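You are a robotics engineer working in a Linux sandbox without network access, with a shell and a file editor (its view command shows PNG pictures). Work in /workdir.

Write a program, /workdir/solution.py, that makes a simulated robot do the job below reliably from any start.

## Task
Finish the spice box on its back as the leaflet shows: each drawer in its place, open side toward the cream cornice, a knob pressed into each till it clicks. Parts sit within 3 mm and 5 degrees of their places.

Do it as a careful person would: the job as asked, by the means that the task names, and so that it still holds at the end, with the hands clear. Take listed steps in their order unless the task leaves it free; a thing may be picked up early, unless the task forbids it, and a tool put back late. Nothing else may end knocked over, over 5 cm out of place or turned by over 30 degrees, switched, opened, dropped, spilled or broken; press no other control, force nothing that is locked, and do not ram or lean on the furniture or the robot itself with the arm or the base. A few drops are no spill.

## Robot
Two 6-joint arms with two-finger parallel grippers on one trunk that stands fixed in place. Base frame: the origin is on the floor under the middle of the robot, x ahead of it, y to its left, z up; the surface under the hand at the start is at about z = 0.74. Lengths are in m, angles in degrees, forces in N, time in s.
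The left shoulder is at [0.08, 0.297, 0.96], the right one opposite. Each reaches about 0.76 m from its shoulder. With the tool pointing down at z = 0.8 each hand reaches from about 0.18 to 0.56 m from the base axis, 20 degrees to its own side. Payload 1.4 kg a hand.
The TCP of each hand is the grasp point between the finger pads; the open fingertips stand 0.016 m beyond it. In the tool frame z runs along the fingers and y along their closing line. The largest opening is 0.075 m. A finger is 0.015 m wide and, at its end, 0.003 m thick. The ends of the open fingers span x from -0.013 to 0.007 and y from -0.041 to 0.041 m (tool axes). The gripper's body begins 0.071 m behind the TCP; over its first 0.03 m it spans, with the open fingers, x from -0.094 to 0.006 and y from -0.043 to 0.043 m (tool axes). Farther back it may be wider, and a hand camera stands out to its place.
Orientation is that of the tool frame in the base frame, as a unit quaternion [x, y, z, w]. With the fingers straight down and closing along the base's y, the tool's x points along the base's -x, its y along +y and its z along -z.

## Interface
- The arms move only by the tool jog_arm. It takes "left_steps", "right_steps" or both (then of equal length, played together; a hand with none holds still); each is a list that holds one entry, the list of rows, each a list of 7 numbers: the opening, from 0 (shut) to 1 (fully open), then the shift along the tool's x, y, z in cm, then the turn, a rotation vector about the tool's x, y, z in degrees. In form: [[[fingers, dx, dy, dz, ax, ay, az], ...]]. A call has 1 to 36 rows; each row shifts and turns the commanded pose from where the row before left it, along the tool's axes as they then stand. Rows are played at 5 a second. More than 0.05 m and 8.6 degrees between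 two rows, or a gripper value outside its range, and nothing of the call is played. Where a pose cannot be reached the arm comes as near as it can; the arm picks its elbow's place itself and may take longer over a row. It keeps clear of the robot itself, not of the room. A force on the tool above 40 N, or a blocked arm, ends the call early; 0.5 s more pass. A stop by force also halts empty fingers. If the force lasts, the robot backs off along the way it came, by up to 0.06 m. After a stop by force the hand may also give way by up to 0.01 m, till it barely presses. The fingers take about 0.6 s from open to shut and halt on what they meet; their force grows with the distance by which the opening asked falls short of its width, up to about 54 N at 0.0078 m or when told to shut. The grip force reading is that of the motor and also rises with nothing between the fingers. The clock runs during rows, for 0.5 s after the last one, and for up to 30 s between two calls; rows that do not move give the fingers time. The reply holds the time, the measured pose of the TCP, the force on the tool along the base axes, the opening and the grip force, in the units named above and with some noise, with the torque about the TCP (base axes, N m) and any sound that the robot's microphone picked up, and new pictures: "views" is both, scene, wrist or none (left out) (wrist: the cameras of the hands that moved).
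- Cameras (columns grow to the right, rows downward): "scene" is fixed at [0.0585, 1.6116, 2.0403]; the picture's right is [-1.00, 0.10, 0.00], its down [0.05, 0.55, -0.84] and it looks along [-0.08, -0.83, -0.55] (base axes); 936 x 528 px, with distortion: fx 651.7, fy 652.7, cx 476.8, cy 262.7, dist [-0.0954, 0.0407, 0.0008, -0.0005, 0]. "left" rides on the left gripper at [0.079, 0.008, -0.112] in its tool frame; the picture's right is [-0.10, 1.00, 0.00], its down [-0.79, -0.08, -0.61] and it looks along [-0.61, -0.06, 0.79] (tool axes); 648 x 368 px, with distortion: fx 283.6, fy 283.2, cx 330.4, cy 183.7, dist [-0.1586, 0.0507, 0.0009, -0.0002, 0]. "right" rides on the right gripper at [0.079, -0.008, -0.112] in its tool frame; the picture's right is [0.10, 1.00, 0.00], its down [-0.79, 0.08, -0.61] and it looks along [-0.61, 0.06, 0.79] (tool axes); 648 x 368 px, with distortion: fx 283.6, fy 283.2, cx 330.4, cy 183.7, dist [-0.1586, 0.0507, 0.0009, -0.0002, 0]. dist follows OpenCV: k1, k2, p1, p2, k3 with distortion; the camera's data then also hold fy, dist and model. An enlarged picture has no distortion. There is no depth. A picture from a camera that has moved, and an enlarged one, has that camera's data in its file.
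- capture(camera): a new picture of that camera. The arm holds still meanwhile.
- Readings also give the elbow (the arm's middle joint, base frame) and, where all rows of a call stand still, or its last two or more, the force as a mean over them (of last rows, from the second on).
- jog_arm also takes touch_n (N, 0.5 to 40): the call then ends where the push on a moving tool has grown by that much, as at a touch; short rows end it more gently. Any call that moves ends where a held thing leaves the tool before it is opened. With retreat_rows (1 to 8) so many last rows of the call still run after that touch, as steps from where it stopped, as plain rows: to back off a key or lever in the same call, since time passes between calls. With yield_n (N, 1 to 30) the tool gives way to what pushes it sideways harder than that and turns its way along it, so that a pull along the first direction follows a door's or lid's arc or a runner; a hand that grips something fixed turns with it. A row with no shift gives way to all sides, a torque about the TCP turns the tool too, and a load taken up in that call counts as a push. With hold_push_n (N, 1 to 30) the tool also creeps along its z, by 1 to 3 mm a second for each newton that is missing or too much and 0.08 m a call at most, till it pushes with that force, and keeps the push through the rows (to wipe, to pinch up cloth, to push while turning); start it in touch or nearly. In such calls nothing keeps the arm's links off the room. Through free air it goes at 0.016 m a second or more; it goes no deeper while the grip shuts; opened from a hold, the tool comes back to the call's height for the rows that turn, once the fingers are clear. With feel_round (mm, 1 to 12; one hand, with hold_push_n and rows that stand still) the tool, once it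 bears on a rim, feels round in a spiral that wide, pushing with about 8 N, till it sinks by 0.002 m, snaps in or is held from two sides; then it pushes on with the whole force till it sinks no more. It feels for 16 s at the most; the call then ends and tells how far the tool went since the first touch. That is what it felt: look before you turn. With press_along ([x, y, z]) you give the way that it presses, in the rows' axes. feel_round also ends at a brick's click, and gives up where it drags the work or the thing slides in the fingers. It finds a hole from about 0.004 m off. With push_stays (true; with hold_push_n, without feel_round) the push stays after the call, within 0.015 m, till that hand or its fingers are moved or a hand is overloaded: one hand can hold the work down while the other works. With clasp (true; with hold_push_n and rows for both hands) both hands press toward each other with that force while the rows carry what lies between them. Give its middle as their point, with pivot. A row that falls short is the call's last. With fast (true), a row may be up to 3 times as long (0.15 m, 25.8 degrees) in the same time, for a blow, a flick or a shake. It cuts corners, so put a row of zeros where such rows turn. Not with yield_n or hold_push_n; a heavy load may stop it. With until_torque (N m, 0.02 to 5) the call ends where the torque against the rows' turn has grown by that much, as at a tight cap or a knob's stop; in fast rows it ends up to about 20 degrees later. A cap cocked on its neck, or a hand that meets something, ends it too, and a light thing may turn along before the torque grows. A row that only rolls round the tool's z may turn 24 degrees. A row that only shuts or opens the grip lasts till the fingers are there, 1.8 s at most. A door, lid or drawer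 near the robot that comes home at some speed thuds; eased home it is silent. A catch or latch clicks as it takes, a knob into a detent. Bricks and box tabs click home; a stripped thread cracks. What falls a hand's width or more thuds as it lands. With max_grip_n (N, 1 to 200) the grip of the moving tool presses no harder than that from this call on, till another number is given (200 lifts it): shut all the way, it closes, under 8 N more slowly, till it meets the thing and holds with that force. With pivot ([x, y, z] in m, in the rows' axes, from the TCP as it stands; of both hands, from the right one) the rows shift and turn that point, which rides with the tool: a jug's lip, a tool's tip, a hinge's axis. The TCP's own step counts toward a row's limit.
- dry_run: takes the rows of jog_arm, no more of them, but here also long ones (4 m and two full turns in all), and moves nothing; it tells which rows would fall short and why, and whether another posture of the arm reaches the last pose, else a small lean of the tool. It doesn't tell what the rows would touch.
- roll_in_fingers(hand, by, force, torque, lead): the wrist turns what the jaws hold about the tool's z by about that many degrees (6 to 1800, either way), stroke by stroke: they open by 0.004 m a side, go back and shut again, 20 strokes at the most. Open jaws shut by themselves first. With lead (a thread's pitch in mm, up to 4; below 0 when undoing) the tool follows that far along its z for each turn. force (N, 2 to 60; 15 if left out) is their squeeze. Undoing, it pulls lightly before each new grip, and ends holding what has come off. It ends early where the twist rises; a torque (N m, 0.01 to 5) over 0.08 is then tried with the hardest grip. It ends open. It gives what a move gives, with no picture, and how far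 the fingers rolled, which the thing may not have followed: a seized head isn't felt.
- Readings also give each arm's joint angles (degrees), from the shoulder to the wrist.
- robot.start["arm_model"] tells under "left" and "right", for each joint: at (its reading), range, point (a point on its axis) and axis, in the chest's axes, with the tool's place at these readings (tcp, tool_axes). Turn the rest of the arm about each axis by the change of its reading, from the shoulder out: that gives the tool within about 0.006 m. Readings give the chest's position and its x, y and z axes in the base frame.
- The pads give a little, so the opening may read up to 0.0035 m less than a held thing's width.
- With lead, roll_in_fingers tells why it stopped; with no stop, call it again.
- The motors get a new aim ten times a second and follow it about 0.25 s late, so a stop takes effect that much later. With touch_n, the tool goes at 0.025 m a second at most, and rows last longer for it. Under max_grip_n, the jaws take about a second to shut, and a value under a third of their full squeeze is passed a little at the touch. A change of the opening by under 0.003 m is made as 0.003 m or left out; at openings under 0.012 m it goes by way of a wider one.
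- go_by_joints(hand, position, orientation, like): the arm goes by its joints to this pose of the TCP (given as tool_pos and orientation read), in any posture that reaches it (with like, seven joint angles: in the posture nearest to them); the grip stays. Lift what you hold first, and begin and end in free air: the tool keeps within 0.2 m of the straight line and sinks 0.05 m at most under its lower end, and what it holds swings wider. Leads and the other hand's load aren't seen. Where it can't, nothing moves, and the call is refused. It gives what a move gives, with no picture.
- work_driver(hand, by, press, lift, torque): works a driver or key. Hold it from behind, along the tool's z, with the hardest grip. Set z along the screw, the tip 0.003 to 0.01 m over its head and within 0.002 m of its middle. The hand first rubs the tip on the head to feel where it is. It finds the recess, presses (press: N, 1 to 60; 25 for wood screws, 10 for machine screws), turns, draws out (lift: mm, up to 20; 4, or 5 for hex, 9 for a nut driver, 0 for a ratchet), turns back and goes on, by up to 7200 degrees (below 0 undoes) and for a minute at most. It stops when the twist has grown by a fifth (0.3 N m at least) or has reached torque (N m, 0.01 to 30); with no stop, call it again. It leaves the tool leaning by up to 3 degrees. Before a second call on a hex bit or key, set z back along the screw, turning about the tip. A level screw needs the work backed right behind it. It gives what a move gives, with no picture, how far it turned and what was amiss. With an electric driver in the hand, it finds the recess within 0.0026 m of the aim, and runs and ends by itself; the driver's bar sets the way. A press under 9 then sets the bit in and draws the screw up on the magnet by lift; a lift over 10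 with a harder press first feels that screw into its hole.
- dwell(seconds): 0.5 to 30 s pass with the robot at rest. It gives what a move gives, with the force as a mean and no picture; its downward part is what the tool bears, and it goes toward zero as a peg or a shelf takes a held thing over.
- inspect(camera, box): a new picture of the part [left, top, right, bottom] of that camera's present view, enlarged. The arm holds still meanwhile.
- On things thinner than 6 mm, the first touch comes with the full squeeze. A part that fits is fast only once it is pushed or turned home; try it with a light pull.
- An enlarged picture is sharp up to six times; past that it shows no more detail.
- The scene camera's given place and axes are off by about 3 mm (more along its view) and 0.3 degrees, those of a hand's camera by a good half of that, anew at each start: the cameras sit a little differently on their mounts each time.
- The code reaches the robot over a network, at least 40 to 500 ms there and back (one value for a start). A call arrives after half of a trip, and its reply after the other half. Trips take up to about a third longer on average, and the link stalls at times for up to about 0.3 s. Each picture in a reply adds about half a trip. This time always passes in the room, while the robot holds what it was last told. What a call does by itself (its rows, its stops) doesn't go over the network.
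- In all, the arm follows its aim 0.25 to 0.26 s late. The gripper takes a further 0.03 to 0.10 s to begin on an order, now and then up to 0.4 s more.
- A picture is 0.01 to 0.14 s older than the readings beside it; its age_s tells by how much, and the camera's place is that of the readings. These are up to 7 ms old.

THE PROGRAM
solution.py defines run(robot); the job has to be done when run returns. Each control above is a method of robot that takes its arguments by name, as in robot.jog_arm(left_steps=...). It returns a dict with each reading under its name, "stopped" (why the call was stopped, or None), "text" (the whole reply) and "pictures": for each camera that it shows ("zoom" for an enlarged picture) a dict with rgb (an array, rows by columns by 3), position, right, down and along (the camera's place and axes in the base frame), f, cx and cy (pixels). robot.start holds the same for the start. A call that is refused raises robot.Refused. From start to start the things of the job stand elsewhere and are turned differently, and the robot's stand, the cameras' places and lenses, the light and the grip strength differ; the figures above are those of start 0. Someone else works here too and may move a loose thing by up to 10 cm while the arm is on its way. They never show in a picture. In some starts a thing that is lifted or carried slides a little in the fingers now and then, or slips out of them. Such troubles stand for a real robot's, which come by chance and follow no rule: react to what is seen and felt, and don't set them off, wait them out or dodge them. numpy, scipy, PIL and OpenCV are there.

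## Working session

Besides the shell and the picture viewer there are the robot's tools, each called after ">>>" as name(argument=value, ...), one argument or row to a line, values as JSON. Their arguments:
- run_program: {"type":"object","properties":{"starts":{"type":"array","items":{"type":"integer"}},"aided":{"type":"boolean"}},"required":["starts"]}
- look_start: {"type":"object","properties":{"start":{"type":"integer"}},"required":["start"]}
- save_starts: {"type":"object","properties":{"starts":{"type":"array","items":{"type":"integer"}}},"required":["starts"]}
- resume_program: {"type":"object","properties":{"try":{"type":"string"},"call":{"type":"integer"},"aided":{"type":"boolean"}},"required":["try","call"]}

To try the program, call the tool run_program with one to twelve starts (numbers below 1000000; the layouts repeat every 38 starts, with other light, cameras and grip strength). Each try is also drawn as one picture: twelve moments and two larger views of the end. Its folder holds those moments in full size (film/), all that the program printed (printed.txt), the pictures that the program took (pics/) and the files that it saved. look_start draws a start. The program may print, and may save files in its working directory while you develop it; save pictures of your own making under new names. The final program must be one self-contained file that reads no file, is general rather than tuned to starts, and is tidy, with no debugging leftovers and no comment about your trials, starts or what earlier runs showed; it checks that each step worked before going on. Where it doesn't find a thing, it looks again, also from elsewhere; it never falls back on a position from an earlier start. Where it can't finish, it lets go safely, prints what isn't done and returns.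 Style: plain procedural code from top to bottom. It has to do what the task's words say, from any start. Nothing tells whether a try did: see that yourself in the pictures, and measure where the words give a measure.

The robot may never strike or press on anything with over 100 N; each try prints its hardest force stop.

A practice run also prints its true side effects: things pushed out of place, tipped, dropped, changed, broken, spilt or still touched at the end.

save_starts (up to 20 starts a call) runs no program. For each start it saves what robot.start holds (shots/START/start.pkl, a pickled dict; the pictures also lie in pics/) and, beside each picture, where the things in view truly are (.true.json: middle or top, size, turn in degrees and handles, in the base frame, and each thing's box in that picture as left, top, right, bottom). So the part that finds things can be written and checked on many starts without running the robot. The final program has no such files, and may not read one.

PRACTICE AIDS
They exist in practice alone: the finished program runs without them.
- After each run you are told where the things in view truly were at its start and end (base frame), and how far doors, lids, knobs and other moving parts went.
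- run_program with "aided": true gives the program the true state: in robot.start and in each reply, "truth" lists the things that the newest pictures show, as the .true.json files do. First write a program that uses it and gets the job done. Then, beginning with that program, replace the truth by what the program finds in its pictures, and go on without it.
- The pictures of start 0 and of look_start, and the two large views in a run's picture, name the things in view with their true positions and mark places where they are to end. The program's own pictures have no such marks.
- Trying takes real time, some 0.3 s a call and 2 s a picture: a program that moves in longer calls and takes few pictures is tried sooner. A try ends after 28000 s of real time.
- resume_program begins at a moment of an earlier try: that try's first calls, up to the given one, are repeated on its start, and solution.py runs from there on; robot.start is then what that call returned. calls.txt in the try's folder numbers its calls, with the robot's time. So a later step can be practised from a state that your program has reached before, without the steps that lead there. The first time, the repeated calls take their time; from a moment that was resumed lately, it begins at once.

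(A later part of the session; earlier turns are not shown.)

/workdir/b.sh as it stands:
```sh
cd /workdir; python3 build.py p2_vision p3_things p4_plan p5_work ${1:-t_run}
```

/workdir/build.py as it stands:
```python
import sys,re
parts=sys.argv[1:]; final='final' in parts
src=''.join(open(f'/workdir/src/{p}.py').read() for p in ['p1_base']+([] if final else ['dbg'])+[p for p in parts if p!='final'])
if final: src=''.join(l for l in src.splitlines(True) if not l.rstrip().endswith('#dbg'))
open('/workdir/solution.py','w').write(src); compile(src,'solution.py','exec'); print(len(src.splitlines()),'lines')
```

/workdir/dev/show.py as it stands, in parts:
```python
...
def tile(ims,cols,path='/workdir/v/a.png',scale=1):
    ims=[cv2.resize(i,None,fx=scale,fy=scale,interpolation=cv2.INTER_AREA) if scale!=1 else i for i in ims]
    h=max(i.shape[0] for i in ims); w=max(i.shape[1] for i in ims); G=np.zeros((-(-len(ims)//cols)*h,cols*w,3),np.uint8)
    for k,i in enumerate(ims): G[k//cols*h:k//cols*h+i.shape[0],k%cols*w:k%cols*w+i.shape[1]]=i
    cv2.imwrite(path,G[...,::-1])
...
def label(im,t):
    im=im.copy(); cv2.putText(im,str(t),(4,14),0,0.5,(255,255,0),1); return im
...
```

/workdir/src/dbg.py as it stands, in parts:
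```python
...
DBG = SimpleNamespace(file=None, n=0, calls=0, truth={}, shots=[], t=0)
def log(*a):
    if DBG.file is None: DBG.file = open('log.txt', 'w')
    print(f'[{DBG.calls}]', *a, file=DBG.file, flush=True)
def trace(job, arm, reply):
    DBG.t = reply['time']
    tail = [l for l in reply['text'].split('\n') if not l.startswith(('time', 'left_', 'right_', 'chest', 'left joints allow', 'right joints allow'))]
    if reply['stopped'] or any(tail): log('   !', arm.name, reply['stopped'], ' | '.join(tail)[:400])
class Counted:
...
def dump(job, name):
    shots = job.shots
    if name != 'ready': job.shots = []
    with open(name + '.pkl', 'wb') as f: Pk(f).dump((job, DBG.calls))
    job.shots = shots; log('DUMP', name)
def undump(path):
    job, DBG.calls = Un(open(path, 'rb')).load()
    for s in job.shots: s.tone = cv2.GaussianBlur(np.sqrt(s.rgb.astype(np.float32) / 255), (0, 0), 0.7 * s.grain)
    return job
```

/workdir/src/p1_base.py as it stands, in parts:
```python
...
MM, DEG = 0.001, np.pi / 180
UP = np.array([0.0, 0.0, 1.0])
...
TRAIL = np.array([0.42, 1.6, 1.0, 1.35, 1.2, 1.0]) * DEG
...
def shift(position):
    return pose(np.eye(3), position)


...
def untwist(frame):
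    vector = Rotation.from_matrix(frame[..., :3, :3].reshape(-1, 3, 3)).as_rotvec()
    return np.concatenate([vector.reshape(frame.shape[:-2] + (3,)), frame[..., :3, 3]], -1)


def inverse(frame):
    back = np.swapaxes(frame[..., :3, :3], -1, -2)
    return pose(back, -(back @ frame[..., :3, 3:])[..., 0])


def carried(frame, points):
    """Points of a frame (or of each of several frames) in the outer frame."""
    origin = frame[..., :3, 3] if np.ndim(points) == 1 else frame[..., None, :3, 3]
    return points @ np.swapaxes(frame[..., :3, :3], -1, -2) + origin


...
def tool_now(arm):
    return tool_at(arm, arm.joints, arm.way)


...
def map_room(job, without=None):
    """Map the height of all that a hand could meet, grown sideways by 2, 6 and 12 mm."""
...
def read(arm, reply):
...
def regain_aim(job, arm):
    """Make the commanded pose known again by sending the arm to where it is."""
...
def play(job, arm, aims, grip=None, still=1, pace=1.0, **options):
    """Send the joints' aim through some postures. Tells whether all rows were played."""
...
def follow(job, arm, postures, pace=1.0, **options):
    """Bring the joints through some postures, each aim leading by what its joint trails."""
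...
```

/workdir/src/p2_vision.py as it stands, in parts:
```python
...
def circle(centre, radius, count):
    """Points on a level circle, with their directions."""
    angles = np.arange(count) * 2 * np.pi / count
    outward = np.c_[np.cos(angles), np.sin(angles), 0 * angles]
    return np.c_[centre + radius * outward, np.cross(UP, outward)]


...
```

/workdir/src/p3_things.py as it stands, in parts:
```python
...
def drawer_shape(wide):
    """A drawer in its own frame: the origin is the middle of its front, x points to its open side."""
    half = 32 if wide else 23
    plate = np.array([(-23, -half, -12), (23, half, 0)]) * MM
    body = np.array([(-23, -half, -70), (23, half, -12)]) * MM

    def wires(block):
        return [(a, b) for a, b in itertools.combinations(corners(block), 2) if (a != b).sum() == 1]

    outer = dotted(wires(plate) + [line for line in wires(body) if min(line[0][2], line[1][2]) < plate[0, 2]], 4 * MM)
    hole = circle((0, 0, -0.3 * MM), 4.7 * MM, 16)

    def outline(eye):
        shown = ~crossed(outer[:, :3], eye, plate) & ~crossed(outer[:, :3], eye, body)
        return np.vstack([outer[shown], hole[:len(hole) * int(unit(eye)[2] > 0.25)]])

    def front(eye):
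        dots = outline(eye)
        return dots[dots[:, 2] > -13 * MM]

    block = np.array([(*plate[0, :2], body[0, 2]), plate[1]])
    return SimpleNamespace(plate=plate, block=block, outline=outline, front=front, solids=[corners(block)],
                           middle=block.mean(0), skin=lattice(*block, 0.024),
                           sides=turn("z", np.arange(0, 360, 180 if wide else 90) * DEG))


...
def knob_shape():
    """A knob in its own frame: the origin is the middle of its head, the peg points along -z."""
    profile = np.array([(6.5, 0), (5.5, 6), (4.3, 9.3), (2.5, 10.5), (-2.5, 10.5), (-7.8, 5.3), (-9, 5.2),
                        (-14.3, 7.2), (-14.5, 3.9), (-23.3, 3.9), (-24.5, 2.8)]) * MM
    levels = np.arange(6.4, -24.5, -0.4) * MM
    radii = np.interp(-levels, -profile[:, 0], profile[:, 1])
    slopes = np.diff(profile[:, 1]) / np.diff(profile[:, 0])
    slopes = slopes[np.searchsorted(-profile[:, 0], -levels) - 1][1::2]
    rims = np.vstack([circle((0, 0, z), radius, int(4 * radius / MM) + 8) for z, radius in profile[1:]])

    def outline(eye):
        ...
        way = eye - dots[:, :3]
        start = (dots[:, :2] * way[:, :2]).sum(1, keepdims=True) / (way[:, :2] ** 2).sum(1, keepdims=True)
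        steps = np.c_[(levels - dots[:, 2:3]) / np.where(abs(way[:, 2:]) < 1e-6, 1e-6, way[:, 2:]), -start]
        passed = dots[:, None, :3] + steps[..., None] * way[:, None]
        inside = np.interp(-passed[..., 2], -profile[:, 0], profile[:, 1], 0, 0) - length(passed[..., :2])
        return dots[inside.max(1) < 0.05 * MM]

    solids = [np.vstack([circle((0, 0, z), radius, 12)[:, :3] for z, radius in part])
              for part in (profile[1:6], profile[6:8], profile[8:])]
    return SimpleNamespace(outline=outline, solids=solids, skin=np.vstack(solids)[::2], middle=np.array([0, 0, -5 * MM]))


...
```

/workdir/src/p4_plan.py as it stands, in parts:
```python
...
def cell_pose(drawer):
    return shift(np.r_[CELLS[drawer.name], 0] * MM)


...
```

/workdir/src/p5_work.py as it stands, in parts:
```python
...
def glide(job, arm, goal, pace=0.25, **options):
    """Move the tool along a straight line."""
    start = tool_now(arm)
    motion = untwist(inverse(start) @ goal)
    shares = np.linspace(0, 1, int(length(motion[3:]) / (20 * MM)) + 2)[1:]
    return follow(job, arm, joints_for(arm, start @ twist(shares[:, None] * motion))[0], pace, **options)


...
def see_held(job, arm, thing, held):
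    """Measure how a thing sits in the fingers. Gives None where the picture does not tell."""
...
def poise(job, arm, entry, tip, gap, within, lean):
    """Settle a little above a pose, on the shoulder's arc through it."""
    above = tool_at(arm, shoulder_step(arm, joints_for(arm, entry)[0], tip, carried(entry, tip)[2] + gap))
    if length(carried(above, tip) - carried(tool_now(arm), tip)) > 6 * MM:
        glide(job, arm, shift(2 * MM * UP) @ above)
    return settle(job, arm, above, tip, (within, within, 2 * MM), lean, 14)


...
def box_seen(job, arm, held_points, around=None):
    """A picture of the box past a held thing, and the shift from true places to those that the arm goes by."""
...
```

```bash
cd /workdir; python3 - <<'E'
p='src/p3_things.py'; s=open(p).read()
a=s.index("    profile = np.array([(6.5, 0)"); b=s.index("    radii = ")
s=s[:a]+'''    profile = np.array([(7, 0), (6.1, 5.5), (4.6, 9.6), (2.9, 10.5), (-2.9, 10.5), (-4, 9.8), (-7.3, 5.7), (-10.2, 5.5),
                        (-14.4, 7.5), (-14.5, 4), (-23.1, 4), (-24.5, 2.7)]) * MM
    levels = np.arange(6.85, -24.5, -0.4) * MM
'''+s[b:]
s=s.replace("(profile[1:6], profile[6:8], profile[8:])","(profile[[1, 2, 3, 4, 6]], profile[7:9], profile[9:])")
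s=s.replace("body = np.array([(-23, -half, -70), (23, half, -12)]) * MM","body = np.array([(-22.9, 0.1 - half, -69.3), (22.9, half - 0.1, -12)]) * MM")
s=s.replace("block = np.array([(*plate[0, :2], body[0, 2]), plate[1]])","block = np.array([(*plate[0, :2], -70 * MM), plate[1]])")
open(p,'w').write(s)
E
cat > src/t_feel.py <<'E'


def run(robot):
    robot = Counted(robot)
    job = undump('/workdir/runs/009_start1/ready.pkl')
    DBG.calls = 78
    job.robot = robot
    arm = job.arms[1]
    read(arm, robot.start)
    regain_aim(job, arm)
    arm.grip = 0
    drawer = job.drawers[0]; drawer.pose = None; map_room(job)
    mouth = shift(70 * MM * UP) @ cell_pose(drawer)
    held = inverse(tool_now(arm)) @ shift(np.array([24.3, 84.7, 84.8]) * MM)
    for off in ((0, 0), (2.5, 0), (-2.5, 0), (0, 2.5), (0, -2.5), (2, 2), (-2, -2), (0, 0)):
        drift = box_seen(job, arm, carried(held, drawer.shape.solids[0]))
        held = see_held(job, arm, drawer, held)
        foot = carried(held, -70 * MM * UP)
        poise(job, arm, shift(np.r_[off, 0] * MM) @ drift @ mouth @ inverse(held), foot, 4 * MM, 1.0 * MM, 1.0 * DEG)
        def where(tag): 
            f = inverse(drift @ mouth) @ tool_now(arm) @ held
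            log(tag, untwist(f)[:3] / DEG, carried(f, -70 * MM * UP) / MM + (0, 0, 70), arm.force)
        where(f'poised {off}')
        down = (-tool_now(arm)[2, :3]).round(3).tolist()
        reply = robot.jog_arm(right_steps=[[[0, 0, 0, 0, 0, 0, 0]] * 10], hold_push_n=9, feel_round=4, press_along=down)
        read(arm, reply); trace(job, arm, reply); log('time', reply['time'])
        where('felt')
        regain_aim(job, arm)
        where('regained')
        glide(job, arm, shift(12 * MM * UP) @ drift @ mouth @ inverse(held))
E
bash b.sh t_feel
```

```text
1618 lines
```

>>> resume_program(
  try="009_start1",
  call=78,
)

```text
start 1: the program ran to its end; ended at 472 s after 122 calls; force stops 0; side effects: spice blue is still touched; picture: runs/014_start1/film.png
truly, at the start (base frame, m): blue spice drawer middle [0.531, -0.234, 0.784], turned 167.0 degrees; teal spice drawer middle [0.362, 0.311, 0.784], turned 46.0 degrees; green spice drawer middle [0.314, -0.371, 0.784], turned 21.0 degrees; yellow spice drawer middle [0.259, 0.282, 0.784], turned -35.0 degrees; purple spice drawer middle [0.489, -0.326, 0.784], turned -114.0 degrees; orange spice drawer middle [0.453, 0.161, 0.784], turned 91.0 degrees; cream spice drawer middle [0.469, 0.349, 0.784], turned -62.0 degrees; wooden peg knob middle [0.349, 0.138, 0.758], turned 32.0 degrees; wooden peg knob middle [0.363, -0.226, 0.758], turned 53.0 degrees; wooden peg knob middle [0.222, -0.117, 0.758], turned 152.0 degrees; wooden peg knob middle [0.58, 0.081, 0.749], turned -117.0 degrees; wooden peg knob middle [0.237, -0.061, 0.758], turned -151.0 degrees; wooden peg knob middle [0.26, -0.257, 0.758], turned -178.0 degrees; wooden peg knob middle [0.426, -0.393, 0.758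], turned 82.0 degrees; spice box middle [0.428, -0.028, 0.791], turned -90.0 degrees; spice box work board middle [0.385, -0.028, 0.75], turned -90.0 degrees
truly, at the end (base frame, m): blue spice drawer middle [0.445, 0.053, 0.872], turned -90.0 degrees; teal spice drawer middle [0.362, 0.312, 0.784], turned 46.0 degrees; green spice drawer middle [0.314, -0.371, 0.784], turned 21.0 degrees; yellow spice drawer middle [0.259, 0.282, 0.784], turned -35.0 degrees; purple spice drawer middle [0.489, -0.325, 0.784], turned -114.0 degrees; cream spice drawer middle [0.469, 0.35, 0.784], turned -62.0 degrees; wooden peg knob middle [0.349, 0.138, 0.758], turned 32.0 degrees; wooden peg knob middle [0.364, -0.226, 0.758], turned 53.0 degrees; wooden peg knob middle [0.223, -0.116, 0.758], turned 152.0 degrees; wooden peg knob middle [0.58, 0.081, 0.749], turned -117.0 degrees; wooden peg knob middle [0.237, -0.06, 0.758], turned -151.0 degrees; wooden peg knob middle [0.26, -0.257, 0.758], turned -178.0 degrees; wooden peg knob middle [0.426, -0.392, 0.758], turned 82.0 degrees; spice box middle [0.428, -0.027, 0.791], turned -90.0 degrees; spice box work board middle [0.385, -0.027, 0.75], turned -90.0 degrees; spice box leaflet middle [0.75, -0.058, 0.873], turned -70.0 degrees
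```

```bash
cd /workdir; cat runs/014_start1/log.txt
```

```text
[80]   anchor right blur 5 hits 154 share 0.73 [-0.04  0.12 -0.2   0.12  0.25  0.39]
[81]   see blue zoom 1.7 hits 69 share 0.77 [-0.47  0.45  0.39  0.14 -0.94  0.72] [24.36 83.71 85.35]
[96]   settle 14 [-0.2  -0.42  0.04] [ 0.55 -0.19  1.57]
[96] poised (0, 0) [ 0.48  0.07 -0.04] [0.21 0.86 2.45] [3.2 1.9 1.1]
[97]    ! right None the right tool went since the first touch: [-0.0003, 0.0, -0.0005]
[97] time 236.2
[97] felt [ 3.5  -1.36  0.5 ] [ -0.85   4.65 -53.63] [3.7 2.4 7.9]
[98] regained [ 3.67 -1.41  0.57] [ -0.53   5.29 -53.02] [-0.1 -1.   2.5]
[100]   anchor right blur 5 hits 167 share 0.77 [-0.12  0.03  0.05  0.65  1.13  0.24]
[101]   see blue zoom 1.7 hits 77 share 0.86 [-2.98  0.35  0.02 -0.75 -0.56 -0.64] [27.19 82.02 82.28]
[111]   settle 9 [ 0.51  0.23 -0.  ] [ 0.21  0.84 -0.93]
[111] poised (2.5, 0) [-0.24 -0.58  0.01] [ 3.05 -0.19  4.94] [-1.8 -0.8 -0.5]
[112]    ! right None the right tool went since the first touch: [-0.0007, -0.0002, -0.0003]
[112] time 272.2
[112] felt [ 3.79 -3.23  1.24] [ 9.63  7.15 -2.22] [-7.5 -2.4  6.3]
[113] regained [ 4.22 -3.04  1.47] [ 8.13  8.47 -0.67] [-1.2 -1.1  3.9]
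[115]   anchor right blur 5 hits 156 share 0.75 [-0.19  0.17  0.05  0.57  0.98  0.12]
[116]   see blue zoom 1.7 hits 72 share 0.80 [-0.92 -0.14 -0.12  0.12 -0.01  0.3 ] [27.79 81.86 83.03]
[128]   settle 11 [ 0.08 -0.31 -0.09] [0.33 0.17 1.69]
[128] poised (-2.5, 0) [ 0.2  -0.04  0.09] [-2.06  0.48  2.32] [ 0.5  0.2 -1.7]
[129]    ! right None the right tool went since the first touch: [0.0008, -0.0007, -0.0032]
[129] time 309.8
[129] felt [ 7.07 -2.94 -1.11] [-1.44  6.72 -3.83] [ 2.3  1.2 10.8]
[130] regained [ 7.54 -2.74 -1.13] [-1.67  8.22 -2.63] [ 0. -1.  4.]
[132]   anchor right blur 5 hits 158 share 0.76 [-0.21  0.19  0.01  0.55  0.82  0.23]
[133]   see blue zoom 1.7 hits 74 share 0.82 [ 0.12 -0.    0.12  0.31  0.23  0.26] [27.28 81.84 79.47]
[145]   settle 11 [-0.08 -0.1   0.54] [0.06 0.25 1.89]
[145] poised (0, 2.5) [ 0.36 -0.25 -0.53] [0.7  2.9  2.13] [5.  2.1 0.9]
[146]    ! right None the right tool went since the first touch: [0.0, 0.0001, -0.0054]
[146] time 341.9
[146] felt [ 0.88 -1.13  0.51] [ -1.16   1.63 -45.61] [ 0.5 -1.2  2.3]
[147] regained [ 0.9  -1.26  0.39] [ -0.9    1.46 -45.26] [ 0.  -0.1  0.5]
[149]   anchor right blur 5 hits 153 share 0.77 [-0.14  0.18  0.04  0.64  0.36 -0.24]
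[150]   see blue zoom 1.7 hits 69 share 0.77 [ 0.    0.09 -0.   -0.13 -0.63 -0.01] [28.21 83.89 82.42]
[165]   settle 14 [0.15 0.12 0.32] [0.01 0.07 2.04]
[165] poised (0, -2.5) [ 0.12 -0.47 -0.32] [ 0.76 -1.93  1.97] [4.  2.6 0.4]
[166]    ! right stopped in row 10 (right hand): it sank and bears again, or is held from two sides; the commanded pose is now the measured one the right tool went since the first touch: [0.0003, 0.0026, -0.053] | stopped in row 10 (right hand): it sank and bears again, or is held from two sides; the commanded pose is now the measured one
[166] time 373.8
[166] felt [0.37 0.17 0.02] [ -0.34  -0.01 -53.13] [-1.1 -0.1  3.2]
[167] regained [ 0.37  0.17 -0.08] [ -0.05  -0.37 -52.92] [-0.3  0.7  1.8]
[169]   anchor right blur 5 hits 156 share 0.73 [-0.12  0.14 -0.01  0.49  0.84  0.2 ]
[170]   see blue zoom 1.6 hits 70 share 0.78 [-0.08 -0.15  0.33 -0.28  0.4   0.08] [26.94 81.57 70.21]
[171]   settle 0 [-0.07 -0.26 -0.17] [ 0.59 -0.11  1.56]
[171] poised (2, 2) [ 0.34 -0.09  0.18] [2.17 2.76 2.46] [6.8 4.8 0.8]
[172]    ! right None the right tool went since the first touch: [0.0001, 0.0004, -0.0008]
[172] time 399.4
[172] felt [ 6.83 -5.48  0.23] [ 8.51 10.18 -1.49] [1.  1.9 8.4]
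[173] regained [ 7.21 -5.6   0.27] [ 9.2  11.56  0.05] [1.2 0.2 4.2]
[175]   anchor right blur 4 hits 156 share 0.75 [-0.14  0.18  0.01  0.53  0.86 -0.06]
[176]   see blue zoom 1.7 hits 69 share 0.77 [-1.32 -0.17 -0.31  0.15 -0.27  0.12] [27.75 82.29 81.02]
[182]   settle 5 [ 0.25 -0.11 -0.15] [0.45 0.4  1.28]
[182] poised (-2, -2) [ 0.02 -0.25  0.15] [-1.67 -1.75  2.72] [6.4 4.8 0.1]
[183]    ! right None the right tool went since the first touch: [0.0037, 0.0045, -0.0446]
[183] time 428.3
[183] felt [ 1.24 -0.85 -0.73] [ -0.23   1.66 -45.05] [0.2 0.1 1.1]
[184] regained [ 1.41 -0.81 -0.8 ] [ -0.25   1.59 -44.72] [0.1 0.4 0.5]
[186]   anchor right blur 4 hits 143 share 0.71 [-0.21  0.21  0.09  0.45  1.28  0.07]
[187]   see blue zoom 1.7 hits 70 share 0.78 [-1.3   0.13  0.1   0.15  0.14  0.14] [28.38 83.59 81.69]
[197]   settle 9 [ 0.51 -0.18 -0.11] [-0.34  0.32  1.6 ]
[197] poised (0, 0) [-0.24 -0.18  0.12] [1.11 0.31 2.42] [1.8 0.5 1. ]
[198]    ! right None the right tool went since the first touch: [-0.0003, 0.0004, -0.0001]
[198] time 467.1
[198] felt [ 2.43 -0.94 -0.11] [ -0.03   2.78 -53.37] [1.5 1.7 6.5]
[199] regained [ 2.57 -0.92 -0.2 ] [  0.15   3.03 -52.64] [-0.9 -0.6  2.4]
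```

```bash
cd /workdir; cat > src/t_step.py <<'E'


def run(robot):
    robot = Counted(robot)
    job = undump('/workdir/runs/009_start1/ready.pkl')
    DBG.calls = 78
    job.robot = robot
    arm = job.arms[1]
    read(arm, robot.start)
    regain_aim(job, arm)
    arm.grip = 0
    rng = np.random.default_rng(0)
    out = []
    for base in ([38, 36, 64, 62, 18, -40], [20, 15, 95, 65, 5, 10]):
        base = np.array(base) * DEG
        follow(job, arm, base, still=2)
        for k in range(200):
            j = k % 6
            way = -np.sign(arm.joints[j] - base[j] + rng.normal() * 0.5 * DEG)
            amount = TRAIL[j] * rng.uniform(0.6, 1.5) + rng.uniform(0, 0.3) * DEG
            before, dials = arm.joints, arm.dials
            aim = before + np.eye(6)[j] * way * amount
            play(job, arm, aim, still=1)
            out.append((base, j, way, before, aim, arm.joints, dials, arm.dials, arm.force))
    pickle.dump(out, open('steps.pkl', 'wb'))
E
bash b.sh t_step
```

```text
1613 lines
```

>>> resume_program(
  try="009_start1",
  call=78,
)

```text
start 1: the program ran to its end; ended at 673 s after 403 calls; force stops 0; side effects: spice blue is still touched; picture: runs/015_start1/film.png
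truly, at the start (base frame, m): blue spice drawer middle [0.531, -0.234, 0.784], turned 167.0 degrees; teal spice drawer middle [0.362, 0.311, 0.784], turned 46.0 degrees; green spice drawer middle [0.314, -0.371, 0.784], turned 21.0 degrees; yellow spice drawer middle [0.259, 0.282, 0.784], turned -35.0 degrees; purple spice drawer middle [0.489, -0.326, 0.784], turned -114.0 degrees; orange spice drawer middle [0.453, 0.161, 0.784], turned 91.0 degrees; cream spice drawer middle [0.469, 0.349, 0.784], turned -62.0 degrees; wooden peg knob middle [0.349, 0.138, 0.758], turned 32.0 degrees; wooden peg knob middle [0.363, -0.226, 0.758], turned 53.0 degrees; wooden peg knob middle [0.222, -0.117, 0.758], turned 152.0 degrees; wooden peg knob middle [0.58, 0.081, 0.749], turned -117.0 degrees; wooden peg knob middle [0.237, -0.061, 0.758], turned -151.0 degrees; wooden peg knob middle [0.26, -0.257, 0.758], turned -178.0 degrees; wooden peg knob middle [0.426, -0.393, 0.758], turned 82.0 degrees; spice box middle [0.428, -0.028, 0.791], turned -90.0 degrees; spice box work board middle [0.385, -0.028, 0.75], turned -90.0 degrees
truly, at the end (base frame, m): blue spice drawer middle [0.341, -0.172, 0.906], turned -168.0 degrees; teal spice drawer middle [0.362, 0.311, 0.784], turned 46.0 degrees; green spice drawer middle [0.314, -0.371, 0.784], turned 21.0 degrees; yellow spice drawer middle [0.259, 0.282, 0.784], turned -35.0 degrees; purple spice drawer middle [0.489, -0.326, 0.784], turned -114.0 degrees; orange spice drawer middle [0.453, 0.161, 0.784], turned 91.0 degrees; cream spice drawer middle [0.469, 0.349, 0.784], turned -62.0 degrees; wooden peg knob middle [0.349, 0.138, 0.758], turned 32.0 degrees; wooden peg knob middle [0.363, -0.226, 0.758], turned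 53.0 degrees; wooden peg knob middle [0.222, -0.117, 0.758], turned 152.0 degrees; wooden peg knob middle [0.58, 0.081, 0.749], turned -117.0 degrees; wooden peg knob middle [0.237, -0.061, 0.758], turned -151.0 degrees; wooden peg knob middle [0.26, -0.257, 0.758], turned -178.0 degrees; wooden peg knob middle [0.426, -0.393, 0.758], turned 82.0 degrees; spice box middle [0.428, -0.028, 0.791], turned -90.0 degrees; spice box work board middle [0.385, -0.028, 0.75], turned -90.0 degrees
```

```bash
cd /workdir/dev; cat > steps.py <<'E'
from show import *
o=pickle.load(open('../runs/015_start1/steps.pkl','rb'))
W=520;H=400
ims=[]
for j in range(6):
    im=np.full((H,W,3),255,np.uint8)
    f=lambda a,m:(int(a/3*W),int(H-40-m/1.6*(H-40)))
    for a in np.arange(0,3,0.25): cv2.line(im,f(a,-1),f(a,2),(220,220,220)); cv2.putText(im,f'{a:.2f}',(f(a,0)[0],H-5),0,0.35,(0,0,0))
    for m in np.arange(0,1.6,0.25): cv2.line(im,f(0,m),f(3,m),(220,220,220)); cv2.putText(im,f'{m:.2f}',(0,f(0,m)[1]),0,0.35,(0,0,0))
    others=[]
    for base,k,way,before,aim,after,d0,d1,F in o:
        sg=np.array([1,1,1,1,1,1])
        mv=(d1-d0); mv2=(after-before)/DEG
        if k==j:
            c=(255,0,0) if way>0 else (0,0,255)
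            cv2.circle(im,f(abs(aim-before)[j]/DEG,way*(mv[j]+mv2[j])/2),4,c,-1 if base[0]>0.5 else 1)
        else: others.append((mv[j]+mv2[j])/2)
    print(j,'others',np.mean(others),np.std(others),np.abs(others).max())
    ims.append(label(im,j))
tile(ims,3)
E
python3 steps.py
```

```text
0 others 0.0070810116734835345 0.06503752184478222 0.21378498456021433
1 others 0.012321467084201185 0.05498435246554548 0.22618448044151152
2 others 0.01474070454408141 0.07588758103026316 0.29028760684738264
3 others 0.0012557041331212571 0.07581996903863857 0.20576730116123185
4 others 0.00207979895686133 0.05445283273644545 0.1875381539527457
5 others 0.00044663187702465886 0.04312943548243427 0.13380007117255588
```

View /workdir/v/a.png

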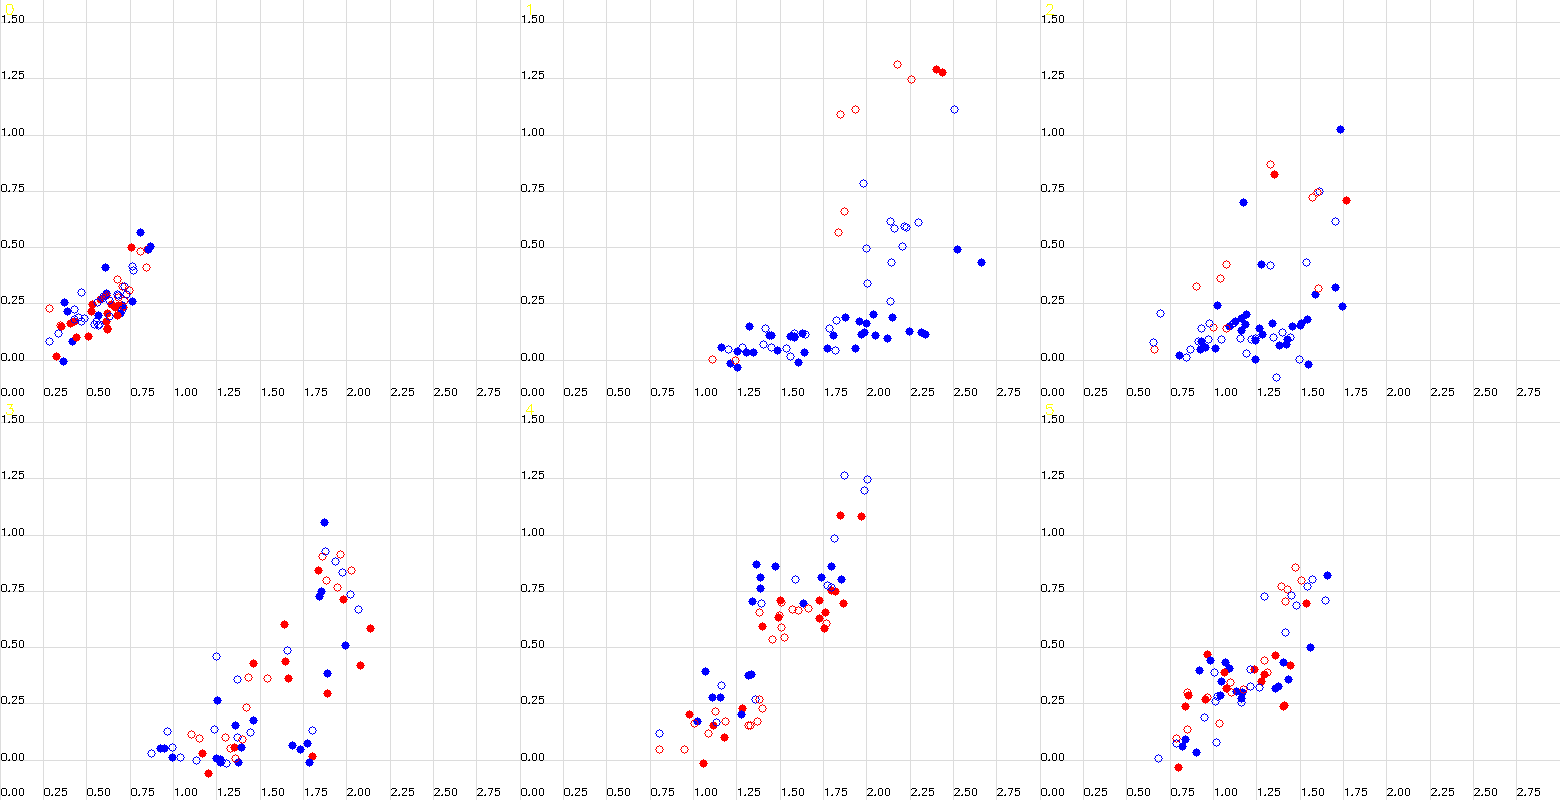

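```bash
cd /workdir/dev; cat > steps2.py <<'E'
from show import *
o=pickle.load(open('../runs/015_start1/steps.pkl','rb'))
for j in range(6):
    rows=[]
    for i,(base,k,way,before,aim,after,d0,d1,F) in enumerate(o[:-6]):
        if k==j and o[i+5][0][0]==base[0]:
            mv=lambda r:((r[7]-r[6])[j]+(r[5]-r[3])[j]/DEG)/2*way
            rows.append([abs(aim-before)[j]/DEG]+[mv(o[i+n]) for n in range(6)])
    rows=np.array(rows); small=rows[:,1]<[0.2,0.22,0.22,0.2,0.3,0.2][j]
    print(j,small.sum(),rows[small].mean(0),'big',rows[~small].mean(0))
E
python3 steps2.py
cd ..; cat > src/t_step.py <<'E'


def run(robot):
    robot = Counted(robot)
    job = undump('/workdir/runs/009_start1/ready.pkl')
    DBG.calls = 78
    job.robot = robot
    arm = job.arms[1]
    read(arm, robot.start)
    regain_aim(job, arm)
    arm.grip = 0
    base = np.array([38, 36, 64, 62, 18, -40]) * DEG
    follow(job, arm, base, still=2)
    def mean():
        return (arm.joints / DEG + arm.dials + (0, 0, 0, 0, 90, 0)) / 2
    for share in (0.4, 0.6, 0.75):
      for way in (1, -1):
        play(job, arm, arm.joints, still=2)
        ref = mean()
        log('share', share, way)
        for k in range(4):
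            play(job, arm, arm.joints + way * share * TRAIL * (1, 1, -1, 1, 1, 1), still=20)
            log('   ', (mean() - ref) * way * (1, 1, -1, 1, 1, 1), DBG.t)
        play(job, arm, arm.joints, still=2)
        log('   rel', (mean() - ref) * way * (1, 1, -1, 1, 1, 1), DBG.t)
E
bash b.sh t_step
```

```text
0 24 [ 0.48  0.14 -0.08 -0.04 -0.   -0.03  0.02] big [ 0.66  0.31 -0.07 -0.03 -0.03  0.02 -0.01]
1 44 [ 1.67  0.09 -0.08  0.01  0.   -0.   -0.  ] big [ 2.18  0.75 -0.04 -0.01 -0.02  0.01 -0.  ]
2 45 [ 1.16  0.1  -0.03 -0.   -0.01  0.   -0.05] big [ 1.43  0.54 -0.01 -0.01 -0.    0.    0.02]
3 33 [ 1.32  0.05 -0.02 -0.   -0.    0.02 -0.02] big [ 1.78  0.61  0.    0.    0.   -0.01 -0.  ]
4 22 [ 1.16  0.17 -0.04 -0.01 -0.   -0.    0.  ] big [ 1.6   0.73 -0.06 -0.01  0.    0.   -0.01]
5 11 [ 0.86  0.08 -0.04 -0.    0.01 -0.03  0.01] big [ 1.24  0.44 -0.03 -0.01 -0.   -0.01  0.  ]
1613 lines
```

>>> resume_program(
  try="009_start1",
  call=78,
)

```text
start 1: the program ran to its end; ended at 333 s after 38 calls; force stops 0; side effects: spice blue is still touched; picture: runs/016_start1/film.png
truly, at the start (base frame, m): blue spice drawer middle [0.531, -0.234, 0.784], turned 167.0 degrees; teal spice drawer middle [0.362, 0.311, 0.784], turned 46.0 degrees; green spice drawer middle [0.314, -0.371, 0.784], turned 21.0 degrees; yellow spice drawer middle [0.259, 0.282, 0.784], turned -35.0 degrees; purple spice drawer middle [0.489, -0.326, 0.784], turned -114.0 degrees; orange spice drawer middle [0.453, 0.161, 0.784], turned 91.0 degrees; cream spice drawer middle [0.469, 0.349, 0.784], turned -62.0 degrees; wooden peg knob middle [0.349, 0.138, 0.758], turned 32.0 degrees; wooden peg knob middle [0.363, -0.226, 0.758], turned 53.0 degrees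; wooden peg knob middle [0.222, -0.117, 0.758], turned 152.0 degrees; wooden peg knob middle [0.58, 0.081, 0.749], turned -117.0 degrees; wooden peg knob middle [0.237, -0.061, 0.758], turned -151.0 degrees; wooden peg knob middle [0.26, -0.257, 0.758], turned -178.0 degrees; wooden peg knob middle [0.426, -0.393, 0.758], turned 82.0 degrees; spice box middle [0.428, -0.028, 0.791], turned -90.0 degrees; spice box work board middle [0.385, -0.028, 0.75], turned -90.0 degrees
truly, at the end (base frame, m): blue spice drawer middle [0.405, 0.012, 0.901], turned -100.0 degrees; teal spice drawer middle [0.362, 0.311, 0.784], turned 46.0 degrees; green spice drawer middle [0.314, -0.371, 0.784], turned 21.0 degrees; yellow spice drawer middle [0.259, 0.282, 0.784], turned -35.0 degrees; purple spice drawer middle [0.489, -0.326, 0.784], turned -114.0 degrees; orange spice drawer middle [0.453, 0.161, 0.784], turned 91.0 degrees; cream spice drawer middle [0.469, 0.349, 0.784], turned -62.0 degrees; wooden peg knob middle [0.349, 0.138, 0.758], turned 32.0 degrees; wooden peg knob middle [0.363, -0.226, 0.758], turned 53.0 degrees; wooden peg knob middle [0.222, -0.117, 0.758], turned 152.0 degrees; wooden peg knob middle [0.58, 0.081, 0.749], turned -117.0 degrees; wooden peg knob middle [0.237, -0.061, 0.758], turned -151.0 degrees; wooden peg knob middle [0.26, -0.257, 0.758], turned -178.0 degrees; wooden peg knob middle [0.426, -0.393, 0.758], turned 82.0 degrees; spice box middle [0.428, -0.028, 0.791], turned -90.0 degrees; spice box work board middle [0.385, -0.028, 0.75], turned -90.0 degrees
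```

```bash
cd /workdir; cat runs/016_start1/log.txt
```

```text
[81] share 0.4 1
[82]     [ 0.07  0.01 -0.04 -0.01  0.05  0.03] 203.3
[83]     [ 0.12  0.05 -0.05  0.04 -0.03  0.09] 208.2
[84]     [0.18 0.14 0.05 0.12 0.04 0.02] 213.2
[85]     [0.22 0.13 0.09 0.1  0.07 0.07] 218.2
[86]    rel [ 0.19  0.09 -0.04 -0.03  0.03  0.04] 219.6
[87] share 0.4 -1
[88]     [ 0.1   0.05  0.06  0.    0.05 -0.02] 225.9
[89]     [0.2  0.14 0.21 0.11 0.04 0.02] 230.8
[90]     [0.2  0.16 0.25 0.13 0.04 0.02] 235.8
[91]     [0.28 0.17 0.32 0.14 0.03 0.05] 240.8
[92]    rel [0.18 0.12 0.19 0.06 0.04 0.01] 242.2
[93] share 0.6 1
[94]     [0.19 0.04 0.02 0.02 0.04 0.01] 248.5
[95]     [0.28 0.04 0.02 0.02 0.04 0.02] 253.5
[96]     [0.35 0.16 0.19 0.17 0.04 0.04] 258.5
[97]     [0.37 0.16 0.16 0.13 0.03 0.05] 263.5
[98]    rel [ 0.28  0.11  0.11  0.03  0.05 -0.03] 264.8
[99] share 0.6 -1
[100]     [ 0.21  0.02 -0.03 -0.02  0.04  0.04] 271.2
[101]     [0.31 0.04 0.14 0.01 0.02 0.13] 276.1
[102]     [0.38 0.14 0.26 0.02 0.02 0.21] 281.1
[103]     [0.4  0.16 0.31 0.09 0.01 0.23] 286.1
[104]    rel [ 0.3   0.12  0.2  -0.03  0.03  0.18] 287.5
[105] share 0.75 1
[106]     [0.19 0.12 0.13 0.19 0.03 0.23] 293.8
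[107]     [0.26 0.11 0.13 0.17 0.06 0.57] 298.8
[108]     [0.29 0.19 0.26 0.29 0.11 0.5 ] 303.7
[109]     [0.35 0.23 0.28 0.3  0.11 0.57] 308.7
[110]    rel [0.27 0.15 0.18 0.19 0.05 0.53] 310.1
[111] share 0.75 -1
[112]     [0.14 0.04 0.07 0.07 0.26 0.02] 316.5
[113]     [0.23 0.24 0.58 0.26 0.52 0.01] 321.4
[114]     [0.28 0.22 0.98 0.37 0.85 0.07] 326.4
[115]     [0.3  0.25 1.4  0.46 1.06 0.1 ] 331.4
[116]    rel [0.21 0.25 1.47 0.46 1.01 0.08] 332.7
```

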